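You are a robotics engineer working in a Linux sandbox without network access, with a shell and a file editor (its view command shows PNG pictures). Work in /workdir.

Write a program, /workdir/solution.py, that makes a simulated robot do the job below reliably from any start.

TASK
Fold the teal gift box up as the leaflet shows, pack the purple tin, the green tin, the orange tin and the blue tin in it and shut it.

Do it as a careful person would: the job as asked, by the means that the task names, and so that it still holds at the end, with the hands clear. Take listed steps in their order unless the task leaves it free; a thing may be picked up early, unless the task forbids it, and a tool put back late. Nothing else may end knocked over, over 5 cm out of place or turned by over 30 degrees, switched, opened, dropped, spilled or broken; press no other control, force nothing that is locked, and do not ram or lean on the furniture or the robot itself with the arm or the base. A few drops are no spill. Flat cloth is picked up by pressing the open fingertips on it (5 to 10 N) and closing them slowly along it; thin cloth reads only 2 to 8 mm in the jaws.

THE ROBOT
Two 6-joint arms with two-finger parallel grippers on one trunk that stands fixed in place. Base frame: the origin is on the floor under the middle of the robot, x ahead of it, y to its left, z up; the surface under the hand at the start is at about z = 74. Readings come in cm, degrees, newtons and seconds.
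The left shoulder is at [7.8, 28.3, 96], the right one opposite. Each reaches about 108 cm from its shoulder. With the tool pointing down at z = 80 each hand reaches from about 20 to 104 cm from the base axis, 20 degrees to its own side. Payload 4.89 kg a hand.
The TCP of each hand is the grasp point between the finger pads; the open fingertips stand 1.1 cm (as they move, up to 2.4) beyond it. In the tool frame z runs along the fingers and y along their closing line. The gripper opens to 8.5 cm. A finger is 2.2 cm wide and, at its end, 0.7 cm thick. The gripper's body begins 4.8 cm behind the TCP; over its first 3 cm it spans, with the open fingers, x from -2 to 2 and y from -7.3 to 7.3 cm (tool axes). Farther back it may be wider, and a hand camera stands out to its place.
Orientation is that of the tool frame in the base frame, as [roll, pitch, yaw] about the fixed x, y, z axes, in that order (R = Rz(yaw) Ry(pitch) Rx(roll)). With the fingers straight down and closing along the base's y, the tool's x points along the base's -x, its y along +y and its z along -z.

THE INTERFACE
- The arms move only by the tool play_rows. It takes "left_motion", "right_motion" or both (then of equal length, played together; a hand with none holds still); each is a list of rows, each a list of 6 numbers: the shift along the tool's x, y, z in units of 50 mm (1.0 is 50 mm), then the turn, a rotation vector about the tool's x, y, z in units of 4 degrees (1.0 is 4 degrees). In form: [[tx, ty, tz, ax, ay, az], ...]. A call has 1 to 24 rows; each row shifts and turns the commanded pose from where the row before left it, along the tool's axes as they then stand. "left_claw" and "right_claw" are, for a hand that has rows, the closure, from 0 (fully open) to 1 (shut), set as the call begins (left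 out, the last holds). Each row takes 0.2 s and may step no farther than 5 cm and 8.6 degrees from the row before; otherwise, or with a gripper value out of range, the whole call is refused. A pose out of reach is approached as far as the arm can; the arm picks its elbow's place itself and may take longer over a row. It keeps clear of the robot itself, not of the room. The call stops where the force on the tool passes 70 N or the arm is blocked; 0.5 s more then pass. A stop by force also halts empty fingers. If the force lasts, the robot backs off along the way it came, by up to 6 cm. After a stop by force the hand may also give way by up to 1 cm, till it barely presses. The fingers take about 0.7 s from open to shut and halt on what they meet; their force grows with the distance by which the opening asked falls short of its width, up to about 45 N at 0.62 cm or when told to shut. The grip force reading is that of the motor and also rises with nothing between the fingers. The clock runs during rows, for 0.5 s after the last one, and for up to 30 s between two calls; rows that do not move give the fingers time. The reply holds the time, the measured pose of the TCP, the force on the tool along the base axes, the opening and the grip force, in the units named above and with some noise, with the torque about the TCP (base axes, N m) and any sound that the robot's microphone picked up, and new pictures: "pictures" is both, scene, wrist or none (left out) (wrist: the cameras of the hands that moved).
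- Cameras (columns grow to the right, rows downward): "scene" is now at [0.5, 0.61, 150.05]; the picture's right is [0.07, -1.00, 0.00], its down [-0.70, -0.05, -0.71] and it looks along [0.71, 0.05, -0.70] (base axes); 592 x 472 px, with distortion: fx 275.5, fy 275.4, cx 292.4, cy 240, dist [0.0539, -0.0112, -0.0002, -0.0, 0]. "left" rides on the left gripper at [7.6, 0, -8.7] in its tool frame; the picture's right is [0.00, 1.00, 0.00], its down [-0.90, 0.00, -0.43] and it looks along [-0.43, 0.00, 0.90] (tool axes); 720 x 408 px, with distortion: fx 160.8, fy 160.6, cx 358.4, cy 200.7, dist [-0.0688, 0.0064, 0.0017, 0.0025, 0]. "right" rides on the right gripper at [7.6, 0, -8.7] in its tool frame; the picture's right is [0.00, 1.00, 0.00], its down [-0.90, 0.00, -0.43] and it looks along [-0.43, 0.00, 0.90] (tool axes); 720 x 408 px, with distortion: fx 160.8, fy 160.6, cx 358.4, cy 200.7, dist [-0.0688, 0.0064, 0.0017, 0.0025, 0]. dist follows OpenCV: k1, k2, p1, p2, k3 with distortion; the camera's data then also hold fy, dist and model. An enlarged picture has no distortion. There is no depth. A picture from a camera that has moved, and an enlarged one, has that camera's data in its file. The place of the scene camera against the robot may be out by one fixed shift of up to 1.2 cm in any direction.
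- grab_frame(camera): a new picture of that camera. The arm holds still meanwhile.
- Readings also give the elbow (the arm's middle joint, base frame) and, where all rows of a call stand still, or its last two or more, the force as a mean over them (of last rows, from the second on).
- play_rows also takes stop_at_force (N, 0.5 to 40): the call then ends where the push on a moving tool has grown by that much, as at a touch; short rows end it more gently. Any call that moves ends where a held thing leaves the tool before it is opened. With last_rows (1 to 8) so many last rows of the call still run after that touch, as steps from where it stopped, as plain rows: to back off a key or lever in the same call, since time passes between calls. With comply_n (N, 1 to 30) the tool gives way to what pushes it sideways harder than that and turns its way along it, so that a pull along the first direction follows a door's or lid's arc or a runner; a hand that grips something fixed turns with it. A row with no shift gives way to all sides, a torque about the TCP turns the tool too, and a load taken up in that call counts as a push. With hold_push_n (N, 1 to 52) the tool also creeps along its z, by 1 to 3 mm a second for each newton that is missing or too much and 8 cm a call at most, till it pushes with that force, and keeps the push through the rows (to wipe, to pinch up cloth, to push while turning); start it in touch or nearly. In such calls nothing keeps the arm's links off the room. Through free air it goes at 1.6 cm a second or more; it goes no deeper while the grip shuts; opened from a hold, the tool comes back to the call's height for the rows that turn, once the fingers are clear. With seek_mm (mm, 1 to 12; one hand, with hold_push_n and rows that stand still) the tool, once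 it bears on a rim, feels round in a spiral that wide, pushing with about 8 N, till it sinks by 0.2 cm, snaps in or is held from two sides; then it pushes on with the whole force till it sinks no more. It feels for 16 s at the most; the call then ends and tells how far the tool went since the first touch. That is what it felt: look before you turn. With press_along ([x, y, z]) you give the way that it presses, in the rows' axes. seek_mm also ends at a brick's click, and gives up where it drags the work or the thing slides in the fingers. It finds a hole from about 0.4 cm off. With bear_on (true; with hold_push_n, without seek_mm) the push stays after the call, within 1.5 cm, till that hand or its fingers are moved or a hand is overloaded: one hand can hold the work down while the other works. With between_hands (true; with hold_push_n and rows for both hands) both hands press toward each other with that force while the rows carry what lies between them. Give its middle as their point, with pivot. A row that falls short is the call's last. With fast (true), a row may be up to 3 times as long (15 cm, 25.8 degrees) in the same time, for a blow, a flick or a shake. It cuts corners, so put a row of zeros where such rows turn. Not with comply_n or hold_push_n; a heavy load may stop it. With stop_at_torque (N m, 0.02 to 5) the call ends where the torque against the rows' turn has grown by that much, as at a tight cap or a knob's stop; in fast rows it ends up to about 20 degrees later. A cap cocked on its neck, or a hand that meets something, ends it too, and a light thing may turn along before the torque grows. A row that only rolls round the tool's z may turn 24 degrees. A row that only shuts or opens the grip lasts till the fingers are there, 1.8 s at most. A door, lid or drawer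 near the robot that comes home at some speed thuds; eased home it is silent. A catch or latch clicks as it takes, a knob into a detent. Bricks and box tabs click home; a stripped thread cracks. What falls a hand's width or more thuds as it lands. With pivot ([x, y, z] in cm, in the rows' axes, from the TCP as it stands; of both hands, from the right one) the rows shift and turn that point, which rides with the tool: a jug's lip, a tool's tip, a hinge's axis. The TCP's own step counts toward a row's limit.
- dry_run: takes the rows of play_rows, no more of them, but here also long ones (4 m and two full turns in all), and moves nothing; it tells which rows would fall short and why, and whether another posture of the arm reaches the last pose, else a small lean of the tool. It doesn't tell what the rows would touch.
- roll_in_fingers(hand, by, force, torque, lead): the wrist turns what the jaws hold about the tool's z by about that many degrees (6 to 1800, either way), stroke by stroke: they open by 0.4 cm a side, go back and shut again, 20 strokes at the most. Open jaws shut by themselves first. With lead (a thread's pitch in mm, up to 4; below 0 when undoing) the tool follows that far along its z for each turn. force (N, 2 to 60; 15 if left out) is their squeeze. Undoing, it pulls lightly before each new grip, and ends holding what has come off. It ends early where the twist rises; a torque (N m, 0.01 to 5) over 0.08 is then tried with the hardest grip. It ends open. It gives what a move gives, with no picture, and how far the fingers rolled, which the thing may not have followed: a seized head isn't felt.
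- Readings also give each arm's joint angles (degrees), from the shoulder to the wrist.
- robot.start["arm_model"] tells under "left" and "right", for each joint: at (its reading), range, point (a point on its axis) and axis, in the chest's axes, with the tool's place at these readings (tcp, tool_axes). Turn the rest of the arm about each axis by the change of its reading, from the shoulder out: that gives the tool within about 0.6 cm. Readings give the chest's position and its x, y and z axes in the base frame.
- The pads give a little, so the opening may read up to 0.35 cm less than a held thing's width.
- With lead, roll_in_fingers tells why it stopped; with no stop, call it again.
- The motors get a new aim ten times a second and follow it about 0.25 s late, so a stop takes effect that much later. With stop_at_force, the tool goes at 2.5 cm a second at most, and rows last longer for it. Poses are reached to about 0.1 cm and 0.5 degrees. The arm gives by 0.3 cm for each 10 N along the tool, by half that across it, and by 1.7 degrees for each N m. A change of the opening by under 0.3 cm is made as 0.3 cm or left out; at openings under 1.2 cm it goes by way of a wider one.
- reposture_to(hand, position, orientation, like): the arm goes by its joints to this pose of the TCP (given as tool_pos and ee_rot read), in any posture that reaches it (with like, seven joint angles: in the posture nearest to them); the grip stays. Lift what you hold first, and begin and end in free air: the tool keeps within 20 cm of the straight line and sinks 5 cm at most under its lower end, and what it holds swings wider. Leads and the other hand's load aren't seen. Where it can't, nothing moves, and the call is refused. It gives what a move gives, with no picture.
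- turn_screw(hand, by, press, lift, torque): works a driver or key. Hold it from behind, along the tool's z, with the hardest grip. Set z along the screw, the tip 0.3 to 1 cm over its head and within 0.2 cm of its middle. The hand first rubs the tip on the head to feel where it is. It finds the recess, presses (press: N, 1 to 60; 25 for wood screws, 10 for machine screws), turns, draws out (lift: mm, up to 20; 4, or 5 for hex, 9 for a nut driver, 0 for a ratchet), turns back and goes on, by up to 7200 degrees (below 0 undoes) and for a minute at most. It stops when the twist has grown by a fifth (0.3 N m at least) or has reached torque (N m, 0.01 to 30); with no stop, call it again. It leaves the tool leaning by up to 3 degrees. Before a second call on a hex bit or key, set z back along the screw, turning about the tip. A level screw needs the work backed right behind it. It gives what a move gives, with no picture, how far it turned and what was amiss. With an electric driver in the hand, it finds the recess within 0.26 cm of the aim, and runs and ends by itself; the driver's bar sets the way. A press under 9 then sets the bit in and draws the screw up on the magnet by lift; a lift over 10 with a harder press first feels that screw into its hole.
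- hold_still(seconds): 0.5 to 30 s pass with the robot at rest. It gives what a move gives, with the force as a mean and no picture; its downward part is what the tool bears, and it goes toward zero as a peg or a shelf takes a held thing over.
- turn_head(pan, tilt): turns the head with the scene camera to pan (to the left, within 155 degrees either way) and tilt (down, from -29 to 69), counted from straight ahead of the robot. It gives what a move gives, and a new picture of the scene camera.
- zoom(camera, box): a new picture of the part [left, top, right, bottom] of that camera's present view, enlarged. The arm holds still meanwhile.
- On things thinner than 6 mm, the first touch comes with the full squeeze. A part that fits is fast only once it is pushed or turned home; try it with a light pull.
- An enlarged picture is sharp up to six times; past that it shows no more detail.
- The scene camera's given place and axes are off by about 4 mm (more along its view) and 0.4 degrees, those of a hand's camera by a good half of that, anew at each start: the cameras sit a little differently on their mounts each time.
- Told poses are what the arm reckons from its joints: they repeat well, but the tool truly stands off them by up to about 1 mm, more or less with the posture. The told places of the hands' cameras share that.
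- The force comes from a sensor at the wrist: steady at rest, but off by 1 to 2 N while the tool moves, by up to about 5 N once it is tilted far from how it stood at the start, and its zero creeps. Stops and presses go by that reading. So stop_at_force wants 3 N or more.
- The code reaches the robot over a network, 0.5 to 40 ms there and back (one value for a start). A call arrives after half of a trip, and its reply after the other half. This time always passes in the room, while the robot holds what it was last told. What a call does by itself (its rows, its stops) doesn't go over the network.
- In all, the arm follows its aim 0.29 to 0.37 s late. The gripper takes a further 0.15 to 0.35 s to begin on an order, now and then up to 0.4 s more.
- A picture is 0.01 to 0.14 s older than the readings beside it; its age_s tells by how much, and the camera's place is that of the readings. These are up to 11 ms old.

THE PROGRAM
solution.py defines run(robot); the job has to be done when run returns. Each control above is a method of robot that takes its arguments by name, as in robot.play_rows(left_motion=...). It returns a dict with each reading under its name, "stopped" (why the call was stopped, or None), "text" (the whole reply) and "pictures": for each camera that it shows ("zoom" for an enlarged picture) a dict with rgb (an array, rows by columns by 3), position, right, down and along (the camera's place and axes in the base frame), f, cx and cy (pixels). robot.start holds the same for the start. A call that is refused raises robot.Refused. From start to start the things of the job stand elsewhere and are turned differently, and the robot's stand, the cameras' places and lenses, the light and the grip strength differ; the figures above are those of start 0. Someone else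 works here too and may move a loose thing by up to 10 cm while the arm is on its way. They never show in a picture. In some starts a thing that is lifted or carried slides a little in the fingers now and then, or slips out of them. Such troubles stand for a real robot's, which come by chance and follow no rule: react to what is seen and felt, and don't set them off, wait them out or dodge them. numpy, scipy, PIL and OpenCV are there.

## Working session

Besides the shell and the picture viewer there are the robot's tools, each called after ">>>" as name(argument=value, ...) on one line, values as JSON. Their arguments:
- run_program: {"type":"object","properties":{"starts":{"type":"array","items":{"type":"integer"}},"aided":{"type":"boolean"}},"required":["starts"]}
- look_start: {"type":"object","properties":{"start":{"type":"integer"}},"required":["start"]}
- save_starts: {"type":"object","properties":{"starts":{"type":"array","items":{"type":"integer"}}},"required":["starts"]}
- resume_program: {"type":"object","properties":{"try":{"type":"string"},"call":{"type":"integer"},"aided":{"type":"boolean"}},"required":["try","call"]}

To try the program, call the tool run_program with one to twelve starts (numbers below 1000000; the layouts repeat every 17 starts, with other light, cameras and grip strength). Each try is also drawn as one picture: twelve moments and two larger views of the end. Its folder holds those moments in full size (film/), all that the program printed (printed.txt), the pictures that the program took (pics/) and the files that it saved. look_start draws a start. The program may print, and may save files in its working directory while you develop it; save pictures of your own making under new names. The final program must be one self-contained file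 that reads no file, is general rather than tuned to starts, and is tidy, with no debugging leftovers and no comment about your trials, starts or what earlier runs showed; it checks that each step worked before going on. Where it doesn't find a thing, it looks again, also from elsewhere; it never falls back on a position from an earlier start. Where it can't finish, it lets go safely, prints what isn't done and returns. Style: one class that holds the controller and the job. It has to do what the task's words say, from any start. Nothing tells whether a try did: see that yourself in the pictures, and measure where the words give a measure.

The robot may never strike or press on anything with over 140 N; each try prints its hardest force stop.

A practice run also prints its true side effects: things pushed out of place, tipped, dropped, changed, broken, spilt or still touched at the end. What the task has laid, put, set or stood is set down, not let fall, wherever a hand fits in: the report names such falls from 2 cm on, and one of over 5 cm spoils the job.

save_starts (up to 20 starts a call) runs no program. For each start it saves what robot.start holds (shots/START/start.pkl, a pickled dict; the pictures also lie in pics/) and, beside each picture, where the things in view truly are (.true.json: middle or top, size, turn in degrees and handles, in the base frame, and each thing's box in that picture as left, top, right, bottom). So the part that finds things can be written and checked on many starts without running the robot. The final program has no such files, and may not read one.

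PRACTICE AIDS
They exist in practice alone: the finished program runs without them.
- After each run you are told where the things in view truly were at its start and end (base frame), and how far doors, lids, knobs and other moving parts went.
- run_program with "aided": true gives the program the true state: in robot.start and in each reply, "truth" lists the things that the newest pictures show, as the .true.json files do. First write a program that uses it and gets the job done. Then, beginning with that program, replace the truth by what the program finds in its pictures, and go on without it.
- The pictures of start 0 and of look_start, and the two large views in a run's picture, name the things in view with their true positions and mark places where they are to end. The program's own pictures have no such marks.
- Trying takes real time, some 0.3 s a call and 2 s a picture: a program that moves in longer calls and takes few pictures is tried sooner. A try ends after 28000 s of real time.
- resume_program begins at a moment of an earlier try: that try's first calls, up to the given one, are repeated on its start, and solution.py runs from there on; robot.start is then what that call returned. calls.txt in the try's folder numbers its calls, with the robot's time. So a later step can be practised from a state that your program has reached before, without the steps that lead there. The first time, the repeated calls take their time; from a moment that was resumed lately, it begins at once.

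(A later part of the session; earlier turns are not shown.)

```bash
cd /workdir; ls; ls dev runs
```

```text
__pycache__
dev
pics
runs
shots
solution.py
start0
dev:
base.py
e1.py
e2.py
e3.py
e4.py
f1.py
kin.py
m.py
mk.sh
r.py

runs:
002_start0
003_start11
004_start4
005_start3
006_start3
007_start3
008_start3
009_start3
010_start3
011_start3
012_start3
013_start3
014_start3
015_start3
016_start2
017_start3
018_start3
019_start3
020_start3
021_start3
022_start3
023_start3
024_start3
025_start3
026_start3
027_start3
028_start3
029_start3
030_start3
031_start3
032_start3
```

```bash
cd /workdir/dev; cat base.py; echo ------; cat f1.py; echo ------; cat r.py; cat mk.sh; cat m.py
```

```text
import numpy as np, pickle, cv2, time
from scipy.spatial.transform import Rotation as Rot
np.set_printoptions(precision=2,floatmode='fixed', suppress=True, linewidth=200)
UP=np.array([0,0,1.])
def unit(v):
    v=np.asarray(v,float); return v/np.linalg.norm(v)
def rot(axis,deg): return Rot.from_rotvec(unit(axis)*np.radians(deg)).as_matrix()
def frame(z,y=None,x=None):
    z=unit(z)
    if y is not None:
        y=np.asarray(y,float); y=unit(y-z*(y@z)); x=np.cross(y,z)
    else:
        x=np.asarray(x,float); x=unit(x-z*(x@z)); y=np.cross(z,x)
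    return np.column_stack([x,y,z])
DOWN=frame([0,0,-1],[0,1,0])
class Base:
    def __init__(s,robot):
        s.robot=robot; s.r=robot.start; s.truth={}; s.cmd={}
        s.take(robot.start)
        s.cams={c:s.robot.start['pictures'].get(c) or s.robot.grab_frame(camera=c)['pictures'][c] for c in ('scene','left','right')}
        for h in('left','right'): s.cmd[h]=s.pose(h)
    def take(s,r):
        if 'left_tool_pos' in r and 'right_tool_pos' in r: s.r=r
        else: s.r={**s.r,**r}
        for t in r.get('truth',[]) or []: s.truth[t['name'].replace('teal gift box ','')]=t
        return r
    def pose(s,h):
        return np.array(s.r[h+'_tool_pos'],float), Rot.from_euler('xyz',s.r[h+'_ee_rot'],degrees=True).as_matrix()
    def force(s,h): return np.array(s.r[h+'_ft_force'],float)
    def rows(s,a,b,n):
        (p0,R0),(p1,R1)=a,b
        w=Rot.from_matrix(R0.T@R1).as_rotvec()/n
        out=[];R=R0
        for i in range(n):
            out.append([*map(float,R.T@(p1-p0)/n/5),*map(float,np.degrees(w)/4)])
            R=R@Rot.from_rotvec(w).as_matrix()
        return out
    def path(s,paths,step=3.0,turn=8.0,claw={},hold=0,measured=False,**kw):
        """paths: hand -> list of (p,R)"""
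        cur={h:(s.pose(h) if measured else s.cmd[h]) for h in paths}
        rows={h:[] for h in paths}
        N=max(len(v) for v in paths.values())
        for i in range(N):
            nxt={h:(np.array(v[min(i,len(v)-1)][0],float),v[min(i,len(v)-1)][1]) for h,v in paths.items()}
            n=1
            for h in paths:
                d=np.linalg.norm(nxt[h][0]-cur[h][0]); a=np.degrees(Rot.from_matrix(cur[h][1].T@nxt[h][1]).magnitude())
                n=max(n,int(np.ceil(d/step-1e-6)),int(np.ceil(a/turn-1e-6)))
            for h in paths: rows[h]+=s.rows(cur[h],nxt[h],n)
            cur=nxt
        for h in paths: rows[h]+=[[0.]*6]*hold
        T=len(rows[h]); pics=kw.pop('pictures',None)
        for i in range(0,T,24):
            a={h+'_motion':rows[h][i:i+24] for h in paths}
            a.update({h+'_claw':float(c) for h,c in claw.items()})
            if pics and i+24>=T: a['pictures']=pics
            r=s.take(s.robot.play_rows(**a,**kw))
            if r['stopped']:
                if 'as much as was asked' not in r['stopped']: print('  stopped:',r['stopped'])
                for h in paths: s.cmd[h]=s.pose(h)
                return r
            if 'out of reach' in r['text']:
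                print('  short:',[l for l in r['text'].split('\n') if 'out of reach' in l])
                for h in paths: s.cmd[h]=s.pose(h)
                return r
        for h in paths: s.cmd[h]=cur[h]
        return r
    def go(s,h,p,R=None,claw=None,**kw):
        return s.path({h:[(p,s.cmd[h][1] if R is None else R)]},claw={} if claw is None else {h:claw},**kw)
    def by(s,h,d,**kw): return s.go(h,s.cmd[h][0]+np.array(d,float),**kw)
    def say(s,tag,*hs):
        for h in hs or('left','right'):
            print(f"{tag} t={s.r['clock']:.0f} {h[0]} p={s.pose(h)[0]} cmd={s.cmd[h][0]} F={s.force(h)} w={s.r[h+'_width']} g={s.r[h+'_finger_force']}")
    def angles(s):
        return ' '.join(f"{k}={t['now']:.0f}" for k,t in s.truth.items() if 'now' in t and abs(t['now'])>0.5)
    def boxframe(s):
        t=s.truth['teal gift box']; s.C=np.array([*t['centre'][:2],74.]); s.B=rot(UP,t['yaw'])
    def W(s,x,y,z): return s.C+s.B@np.array([x,y,z],float)
    def D(s,x,y,z): return s.B@np.array([x,y,z],float)
    def aim(s,cam,p,half=40,aspect=0.8):
        """zoom about a world point"""
        if cam=='scene': c=s.cams['scene']; o=np.array(c['position']); M=np.array([c['right'],c['down'],c['along']])
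        else:
            c=s.cams[cam]; q,R=s.pose(cam); o=q+R@[7.6,0,-8.7]; M=np.array([[0,1,0],[-.9026,0,-.4305],[-.4305,0,.9026]])@R.T; aspect=0.567
        v=M@(np.array(p)-o); u=c['cx']+c['f']*v[0]/v[2]; w=c['cy']+c['f']*v[1]/v[2]
        return s.take(s.robot.zoom(camera=cam,box=[int(u-half),int(w-half*aspect),int(u+half),int(w+half*aspect)]))

    def park(s,h): return s.go(h,[50,45 if h=='left' else -45,102],DOWN,step=4.5)

    def boxpose(s):
        t=s.truth['teal gift box']; return f"{t['centre']} {t['yaw']} {t['tilt']}"
    def rep(s,tag,h):
        print(f"{tag} t={s.r['clock']:.0f} {h[0]} tip={s.B.T@(s.pose(h)[0]+s.pose(h)[1][:,2]*tiplen(s.r[h+'_width'])-s.C)} F={s.B.T@np.array(s.r.get(h+'_mean force',s.force(h)))} w={s.r[h+'_width']} oF={s.B.T@s.force('left' if h=='right' else 'right')} | {s.angles()} {s.boxpose()}")
def tiplen(w): return float(np.interp(w,[0,2.12,4.23,6.44,8.53],[2.36,2.38,2.19,1.77,1.1]))
def tip(p,R,w=0): return np.array(p)-R[:,2]*tiplen(w)
def bear(b,h,n,rows=6):
    R=b.cmd[h][1]
    r=b.take(b.robot.play_rows(**{h+'_motion':[[0]*6]*rows},hold_push_n=n,bear_on=True,press_along=list(map(float,R.T@[0,0,-1]))))
    return r
------
def sind(a): return np.sin(np.radians(a))
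def cosd(a): return np.cos(np.radians(a))
class Fold(Base):
    F,K='right','left'
    def mean(s,h): return np.array(s.r.get(h+'_mean force',s.force(h)),float)
    def A(s,k): return s.truth[k]['now'] if k in s.truth else float('nan')
    def show(s,p=None,half=45):
        s.aim('scene',s.W(0,0,2) if p is None else p,half)
    def hold(s,h,x,y,lean,w=6.4,n=35,z=.27,high=8):
        D,W=s.D,s.W; sg=np.sign(lean)
        R=rot(D(1,0,0),-lean)@frame([0,0,-1],x=D(0,sg,0))
        s.go(h,tip(W(x,y,high),R,w),R,claw=1-w/8.53,step=4.5)
        s.go(h,tip(W(x,y,z+1.1*sind(abs(lean))+.1),R,w)); bear(s,h,n)
    def crack(s,h,H,u,L,R,N=19,Fz=7,amax=40,shrink=.1,rows=5,high=7,tries=3):
        off=R[:,2]*tiplen(0)-u*.7
        E=H+u*L; E[2]=74
        s.go(h,E+u*1.0+UP*high-off,R,claw=1,step=4.5)
        s.go(h,E+u*1.0+UP*.6-off,hold=2); F0=s.mean(h)
        s.path({h:[(E+u*1.0-UP*Fz/21-off,R),(E-u*.3-UP*Fz/21-off,R)]},step=.6,hold=2)
        log=''
        for i in range(6):
            F=s.mean(h)-F0; q=s.pose(h)[0]+off-E
            log+=f" (N{F@u:.0f} Z{F[2]:.0f} u{q@u:.2f} z{q[2]:.2f})"
            if F@u>N-2 and F[2]>Fz*.5: break
            s.by(h,-u*np.clip((N-F@u)/18,-.3,.6)-UP*np.clip((Fz-F[2])/21,-.3,.4),hold=2)
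        p0=s.cmd[h][0].copy(); p0[2]=s.pose(h)[0][2]
        r=lambda a:L-shrink*min(1,a/20)
        P=[(p0+UP*r(a)*sind(a)-u*(L-r(a)*cosd(a)),R) for a in amax*np.linspace(0,1,rows)]
        s.path({h:P},hold=2); F=s.mean(h)-F0
        print(f"  crack{log} -> N{F@u:.1f} Z{F[2]:.1f}",s.angles())
        if F@u<4:
            assert tries>1
            s.by(h,u*3+UP); return s.crack(h,H,u,L,R,N+2,Fz+3,amax,shrink,rows,3,tries-1)
        return q@u,F0
    def onface(s,P,u,a,L,R,gap=0,over=1.45):
        """tool position with the shut fingers' back on a panel that hinges at P and stands at angle a"""
        d=u*cosd(a)+UP*sind(a); n=u*sind(a)-UP*cosd(a)
        if a<=90: t=P+d*L+n*(.135+gap)+u*1.4-UP*over
        else:
            f=min((-1.4*u+.55*UP,-.7*u),key=lambda f:f@n)
            t=P+d*(L-over+.55)+n*(.135+gap)-f
        t[2]=max(t[2],74.4)
        return tip(t,R)
    def onside(s,H,u,a,L,R,over=1.2):
        d=u*cosd(a)+UP*sind(a); n=u*sind(a)-UP*cosd(a)
        t=H+d*L+n*.135+u*1.1-UP*over if a<=90 else H+d*(L-over)+n*.135+u*1.1
        return tip(t,R)
    def flap(s,h,H,u,L,cam,top,wait,name,N=19,shift=0,cam2=None,firm=0):
        R=frame([0,0,-1],x=cam)
        m,F0=s.crack(h,H,u,L,R,N,amax=40)
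        H=H+u*(m+.15)+cam*shift
        R2=frame([0,0,-1],x=cam2)
        at=lambda a:s.onside(H,u,a,L,R2)
        P=lambda r,z:tip(H+u*(r+1.1)+UP*(z-.135),R2)
        s.path({h:[(P(L+1,2),R),(P(L+1,2),R2)]},turn=8.5); print('  cracked',s.A(name))
        s.path({h:[(P(L+.5,.15),R2),(P(L-.3,.15),R2),(P(L-.9,.15),R2),(P(L-1,.6),R2)]+[(at(a),R2) for a in np.linspace(45,top,9)]},hold=2); print('  top:',s.A(name),s.B.T@(s.mean(h)-F0))
        while top<175 and firm and np.linalg.norm(s.mean(h)-F0)<firm:
            top+=4; s.go(h,at(top),hold=2); print('  firm',top,s.A(name),s.B.T@(s.mean(h)-F0),s.A(name.replace('side','front ear')))
        if wait: s.take(s.robot.hold_still(seconds=wait)); print('  held',s.A(name),s.B.T@(s.mean(h)-F0))
        s.path({h:[(at(a),R2) for a in np.linspace(top,60,6)]+[(at(60)+u*.5+UP*4,R2)]}); print('  rest:',s.A(name),s.angles(),s.boxpose(),s.r['clock'])
    def side(s,sx,top=140,wait=8,firm=10.5):
        s.boxframe()
        s.flap(s.F,s.W(sx*8.1,-.5,.135),s.D(sx,0,0),4.35,s.D(0,-1,0),top,wait,('left' if sx<0 else 'right')+' side',shift=2,cam2=s.D(-1,0,0),firm=firm)
    def ear(s,h,sx,sy,top=150,wait=3):
        s.boxframe(); D,W=s.D,s.W
        sn='left' if sx<0 else 'right'; name=sn+(' front ear' if sy<0 else ' back ear')
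        a=s.A(sn+' side'); z=2.3
        assert a>55
        R=frame([0,0,-1],x=D(0,sy,0))
        H=W(sx*(8.1+3.0/np.tan(np.radians(a))),sy*8.4,z)
        def at(e,gap=0):
            d=D(-sx*sind(e),sy*cosd(e),0); n=D(sx*cosd(e),sy*sind(e),0)
            hw=1.1*abs(n@R[:,0])+1.3*abs(n@R[:,1])
            return tip(H+d*3.4+n*(hw+.135+gap),R)
        s.go(h,at(0,1.3)+UP*5,R,claw=1,step=4.5)
        s.go(h,at(0,1.3),hold=2); F0=s.mean(h)
        s.path({h:[(at(e),R) for e in np.linspace(0,top,13)]},hold=2); print('  ear top:',s.A(name),s.B.T@(s.mean(h)-F0),s.A(sn+' side'))
        if wait: s.take(s.robot.hold_still(seconds=wait))
        s.path({h:[(at(e),R) for e in np.linspace(top,65,6)]+[(at(65)+UP*5,R)]}); print('  rest:',s.angles(),s.boxpose(),s.r['clock'])
    def chain(s,H,u,t1,b):
        d=lambda a:u*cosd(a)+UP*sind(a)
        return H+4.35*d(t1)+.6*d(t1+min(90,.6*b))
    def fa(s): return ' '.join(f"{s.A(k):.0f}" for k in('front wall','wall top','inner wall'))+' | '+' '.join(f"{s.A(k):.0f}" for k in('left side','right side','left front ear','right front ear'))
    def front(s):
        s.boxframe(); D,W=s.D,s.W; h=s.F
        u=D(0,-1,0); H=W(0,-8.65,.135); R=frame([0,0,-1],x=D(-1,0,0)); R2=frame([0,0,-1],x=u)
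        m,F0=s.crack(h,H+u*4.35,u,4.8,R,N=19,amax=42)
        H=H+u*(m+.15)
        P=lambda r,z:tip(H+u*(r+1.1)+UP*(z-.135),R2)
        at=lambda t1,b,o=1.2:s.onside(s.chain(H,u,t1,b),u,t1+b,4.2,R2,o)
        s.path({h:[(P(10.2,2.5),R),(P(10.2,2.5),R2)]},turn=8.5); print('  cracked',s.fa())
        s.path({h:[(P(9.7,.15),R2),(P(8.9,.15),R2),(P(8.2,.15),R2),(P(8.0,.7),R2)]},hold=2); print('  in',s.B.T@(s.mean(h)-F0),s.fa())
        for seg in ([(5,42,2),(15,42,2.3),(30,40,2.3)],[(45,35,2.3),(60,28,2.2)],[(75,20,2),(88,15,1.8)],[(90,30,1.6),(90,50,1.4),(90,70,1.3)]):
            s.path({h:[(at(*v),R2) for v in seg]},step=.8,hold=2); print('  ',seg[-1],s.B.T@(s.mean(h)-F0),s.fa(),s.boxpose())
    def roll(s):
        s.boxframe(); D,W=s.D,s.W; h=s.F
        def st(w,yI,z,lam,hold=1,**k):
            R=frame(D(0,sind(lam),-cosd(lam)),x=D(-1,0,0))
            r=s.go(h,tip(W(0,yI-w/2*cosd(lam),z-w/2*sind(lam)),R,w),R,claw=1-w/8.53,step=.6,hold=hold,**k)
            print(f"  w{w} y{yI} z{z}",s.r[h+'_width'],s.r[h+'_finger_force'],s.B.T@s.mean(h),s.fa(),s.boxpose(),[l for l in r['text'].split('\n') if 'sound' in l or 'click' in l])
        st(0,-6.0,6.0,12,turn=8.5)
        for w in (1.7,3.4,5.0): st(w,-5.9+.4*w/5,6.1,15)
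        st(5.0,-5.4,5.5,30,turn=5); st(5.0,-6.0,5.2,33); st(5.0,-6.7,4.8,35); s.show(W(0,-5,2),30)
        st(4.3,-6.6,3.9,28); st(3.3,-6.9,3.0,20); s.show(W(0,-5,2),30)
        st(2.3,-7.2,2.2,10); st(1.5,-7.5,1.8,3); s.show(W(0,-5,2),30)
        R=frame([0,0,-1],x=D(-1,0,0))
        r=s.go(h,tip(W(0,-8.4,1.8),R,1),R,claw=1,hold=4); print(s.r[h+'_width'],s.B.T@s.mean(h),s.fa(),r['text'][-200:])
        for i in range(4):
            r=s.by(h,-UP*.3,hold=2); print(s.r[h+'_width'],s.B.T@s.mean(h),s.fa(),r['text'].split('head pan')[1])
        r=s.by(h,UP*.3,hold=4,claw=.6); print(s.r[h+'_width'],s.B.T@s.mean(h),s.fa(),r['text'].split('head pan')[1])
        s.show(W(0,-5,2),30)
------
def run(robot):
    b=Fold(robot); b.boxframe()
    b.hold('left',0,4.5,35,w=4.5,n=40)
    b.side(-1); b.side(1)
    b.ear('right',1,-1); b.ear('right',-1,-1)
    b.front(); b.show(); b.roll()
#!/bin/bash
cd /workdir/dev; cat "$@" > /workdir/solution.py; python3 -m py_compile /workdir/solution.py
#!/usr/bin/env python3
"""montage: m.py out cols scale files..."""
import sys
from PIL import Image, ImageDraw
out,cols,sc=sys.argv[1],int(sys.argv[2]),float(sys.argv[3]); fs=sys.argv[4:]
ims=[Image.open(f).convert('RGB') for f in fs]
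ims=[i.resize((int(i.width*sc),int(i.height*sc)),Image.LANCZOS) for i in ims]
w=max(i.width for i in ims);h=max(i.height for i in ims)
W=Image.new('RGB',(w*cols,h*((len(ims)+cols-1)//cols)))
for k,(i,f) in enumerate(zip(ims,fs)):
    W.paste(i,((k%cols)*w,(k//cols)*h)); ImageDraw.Draw(W).text(((k%cols)*w+3,(k//cols)*h+3),f.split('/')[-1],fill=(255,255,0))
W.save(out)
```

View /workdir/pics/leaflet.png

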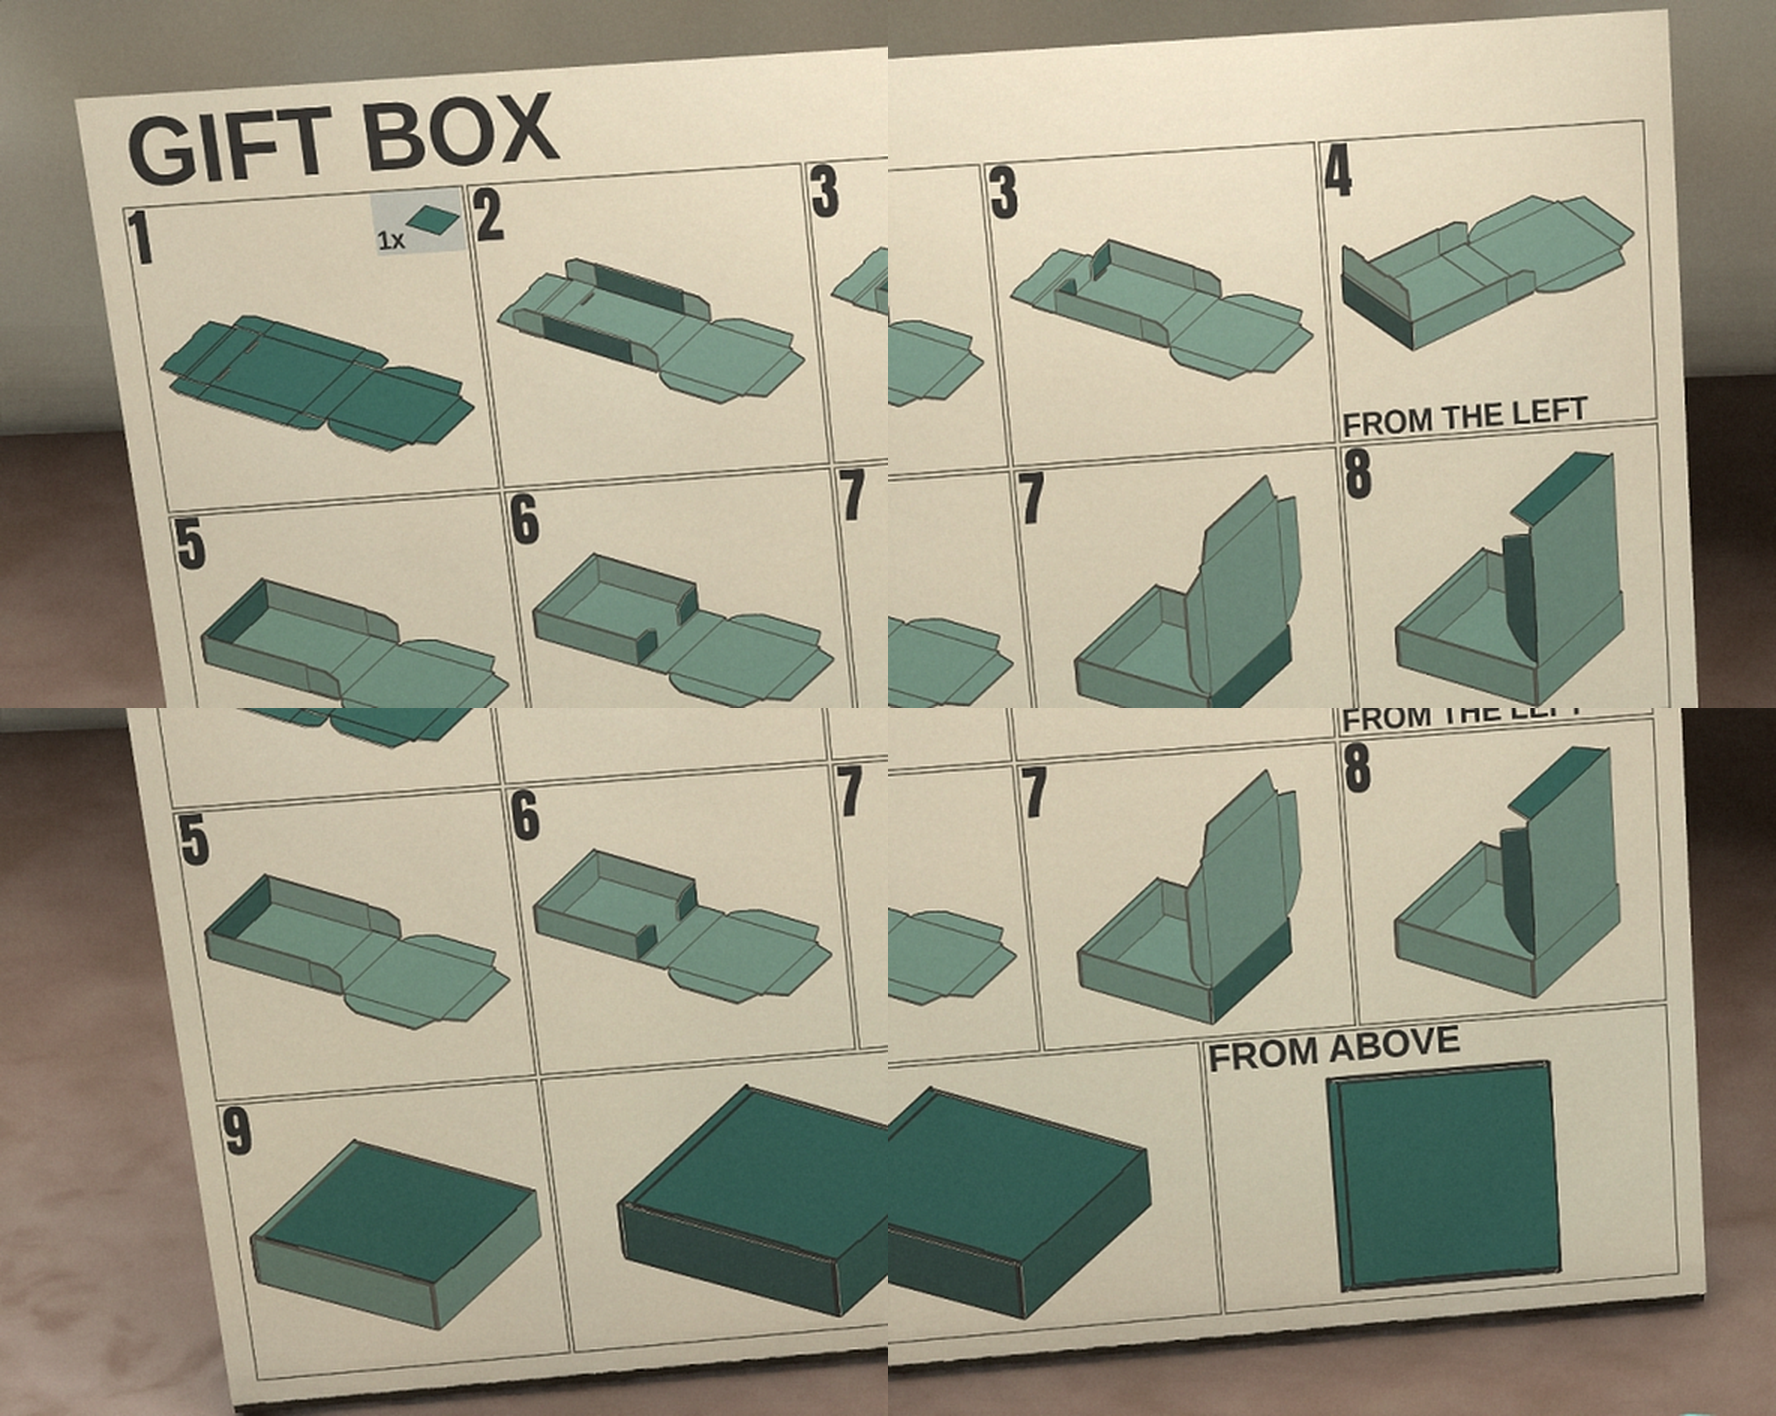

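```bash
cd /workdir; ls runs/032_start3 runs/032_start3/pics runs/032_start3/film; cat runs/032_start3/printed.txt | cut -c1-260; ls runs/027_start3/pics runs/031_start3/pics; nproc; free -g
```

```text
runs/032_start3:
calls.txt
film
film.png
pics
printed.txt
solution.py

runs/032_start3/film:
00_0s.png
01_12s.png
02_26s.png
03_42s.png
04_54s.png
05_71s.png
06_82s.png
07_95s.png
08_107s.png
09_120s.png
10_135s.png
11_149s.png

runs/032_start3/pics:
000_left.json
000_left.png
000_right.json
000_right.png
000_scene.json
000_scene.png
069_zoom.json
069_zoom.png
079_zoom.json
079_zoom.png
082_zoom.json
082_zoom.png
085_zoom.json
085_zoom.png
093_zoom.json
093_zoom.png
  crack (N8 Z10 u-0.13 z-0.01) (N14 Z7 u-0.41 z-0.01) (N19 Z8 u-0.62 z-0.01) -> N13.4 Z3.6 left back ear=1 left side=41
  cracked 16.1
  top: 135.4 [-4.20 -0.17  5.24]
  firm 144 138.1 [-6.53 -0.53  6.60] -7.2
  firm 148 141.1 [-7.15 -0.95  8.41] -13.8
  held 141.5 [-6.11 -0.48  7.54]
  rest: 84.0 left back ear=-1 left side=84 [72.4, -8.5, 74.1] -12.0 0 39.2
  crack (N3 Z4 u-0.11 z-0.01) (N14 Z6 u-0.28 z-0.01) (N19 Z7 u-0.41 z-0.03) -> N11.5 Z3.9 left back ear=-1 left side=84 right side=46
  cracked 18.9
  top: 134.0 [4.30 1.25 2.65]
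  firm 144 135.8 [4.99 0.51 5.00] -2.5
  firm 148 137.7 [4.80 0.28 7.29] -6.4
  firm 152 140.4 [6.61 0.65 8.05] -12.2
  firm 156 142.1 [ 4.61 -0.45 10.85] -16.5
  held 143.5 [ 3.85 -0.47 10.41]
  rest: 85.3 left back ear=-1 right back ear=-8 left side=84 right side=85 right front ear=-8 [72.2, -8.5, 74.1] -13.0 0 74.3
  ear top: 145.4 [-0.10 -0.70  0.60] 78.9
  rest: wall top=1 front wall=1 left back ear=-1 right back ear=-8 left side=84 right side=78 right front ear=83 [72.0, -7.9, 74.1] -15.0 0 88.2
  ear top: 24.1 [-16.93 -48.51  16.58] 115.8
  rest: left front ear=10 inner wall=1 left back ear=-1 back wall=1 right back ear=-8 left side=84 right side=78 right front ear=83 [74.3, -7.5, 74.1] -5.0 0 100.6
  crack (N6 Z8 u-0.11 z-0.02) (N17 Z6 u-0.27 z-0.03) -> N10.0 Z4.8 left front ear=12 inner wall=43 wall top=12 left back ear=-1 right back ear=-8 left side=71 right side=78 right front ear=83
  cracked 0 -0 17 | 71 78 10 83
  in [ -4.11 -21.44   8.37] -0 1 29 | 71 78 10 83
   (30, 40, 2.3) [-1.01 -4.06 -0.52] 12 12 55 | 43 78 25 83 [74.2, -7.5, 74.1] -5.0 0
   (60, 28, 2.2) [-0.47 -5.16  2.94] 43 12 57 | 28 78 58 83 [74.2, -7.5, 74.1] -5.0 0
   (88, 15, 1.8) [-0.58 -1.88  1.24] 74 8 46 | 28 78 87 85 [74.2, -7.5, 74.1] -5.0 0
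   (90, 70, 1.3) [-1.06 -1.05  4.62] 94 12 56 | 34 78 119 107 [74.2, -7.5, 74.1] -5.0 0
  w0 y-6.0 z6.0 0.0 28.8 [-0.10 -1.11  2.40] 94 11 56 | 35 78 120 108 [74.2, -7.5, 74.1] -5.0 0 []
  w1.7 y-5.764 z6.1 1.71 0.8 [1.55 0.64 4.00] 94 10 54 | 48 77 117 111 [74.2, -7.5, 74.1] -5.0 0 []
  w3.4 y-5.628 z6.1 3.45 0.7 [0.31 1.03 3.60] 95 10 54 | 52 77 116 113 [74.2, -7.5, 74.1] -5.0 0 []
  w5.0 y-5.5 z6.1 5.08 1.6 [1.80 1.26 5.10] 94 10 55 | 53 76 115 110 [74.2, -7.5, 74.1] -5.0 0 []
  w5.0 y-5.4 z5.5 5.16 4.4 [0.76 2.78 9.70] 94 11 59 | 54 77 119 108 [74.2, -7.5, 74.1] -5.0 0 []
  w5.0 y-6.0 z5.2 5.19 5.4 [ 0.16  3.93 10.60] 89 12 67 | 55 77 117 90 [74.2, -7.5, 74.1] -5.0 0 []
  w5.0 y-6.7 z4.8 5.28 9.1 [-2.89  6.67 17.40] 82 12 73 | 57 77 114 87 [74.2, -7.5, 74.1] -5.0 0 []
  w4.3 y-6.6 z3.9 4.73 14.6 [-4.05 11.89 27.90] 87 12 75 | 60 77 124 89 [74.2, -7.5, 74.1] -5.0 0 []
  w3.3 y-6.9 z3.0 3.89 20.2 [-7.02 20.57 39.90] 90 12 77 | 63 77 132 91 [74.1, -7.6, 74.1] -5.0 0 []
  w2.3 y-7.2 z2.2 3.25 33.5 [-11.05  20.72  50.90] 91 11 79 | 66 77 137 93 [74.1, -7.6, 74.1] -5.0 0 []
  w1.5 y-7.5 z1.8 3.13 29.2 [-12.59  15.36  57.90] 92 14 77 | 68 77 141 95 [74.1, -7.6, 74.1] -5.0 0 []
3.04 [-11.74  20.43  57.52] 92 14 79 | 71 78 145 96 oints allow a turn about the tool's z of: [160.0, -190.0]
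chest position: [-0.22, 0.06, 96.0]
chest axes: [[1.0, 0.0, 0.0024], [0.0, 1.0, -0.0008], [-0.0024, 0.0008, 1.0]]
head pan, tilt: [-1.4, 47.4]
3.04 [-13.07  18.35  63.63] 92 13 81 | 73 78 147 96 , tilt: [-1.4, 47.4]
  stopped: stopped in row 3 (right hand): the force on the tool passed its limit at 71 N (the readings are from after the stop); the commanded pose is now the measured one
2.41 [-11.56  18.03  66.96] 92 12 81 | 74 78 146 98 , tilt: [-1.4, 47.4]
stops so far: 1, the hardest at 71 N
stopped in row 3 (right hand): the force on the tool passed its limit at 71 N (the readings are from after the stop); the commanded pose is now the measured one
0.0 [-1.25 -4.74 18.82] 98 18 63 | 74 77 128 138 , tilt: [-1.4, 47.4]
stops so far: 1, the hardest at 71 N
0.0 [-1.71 -1.88 24.22] 98 18 62 | 74 76 128 137 , tilt: [-1.4, 47.4]
stops so far: 1, the hardest at 71 N
3.65 [ 2.69 -1.96  5.64] 95 12 60 | 68 75 115 111 , tilt: [-1.4, 47.4]
stops so far: 1, the hardest at 71 N
runs/027_start3/pics:
068_scene.json
068_scene.png
069_left.json
069_left.png
070_right.json
070_right.png
079_zoom.json
079_zoom.png
083_zoom.json
083_zoom.png
086_zoom.json
086_zoom.png
094_zoom.json
094_zoom.png

runs/031_start3/pics:
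000_left.json
000_left.png
000_right.json
000_right.png
000_scene.json
000_scene.png
2
               total        used        free      shared  buff/cache   available
Mem:               3           0           3           0           0           3
Swap:              0           0           0
```

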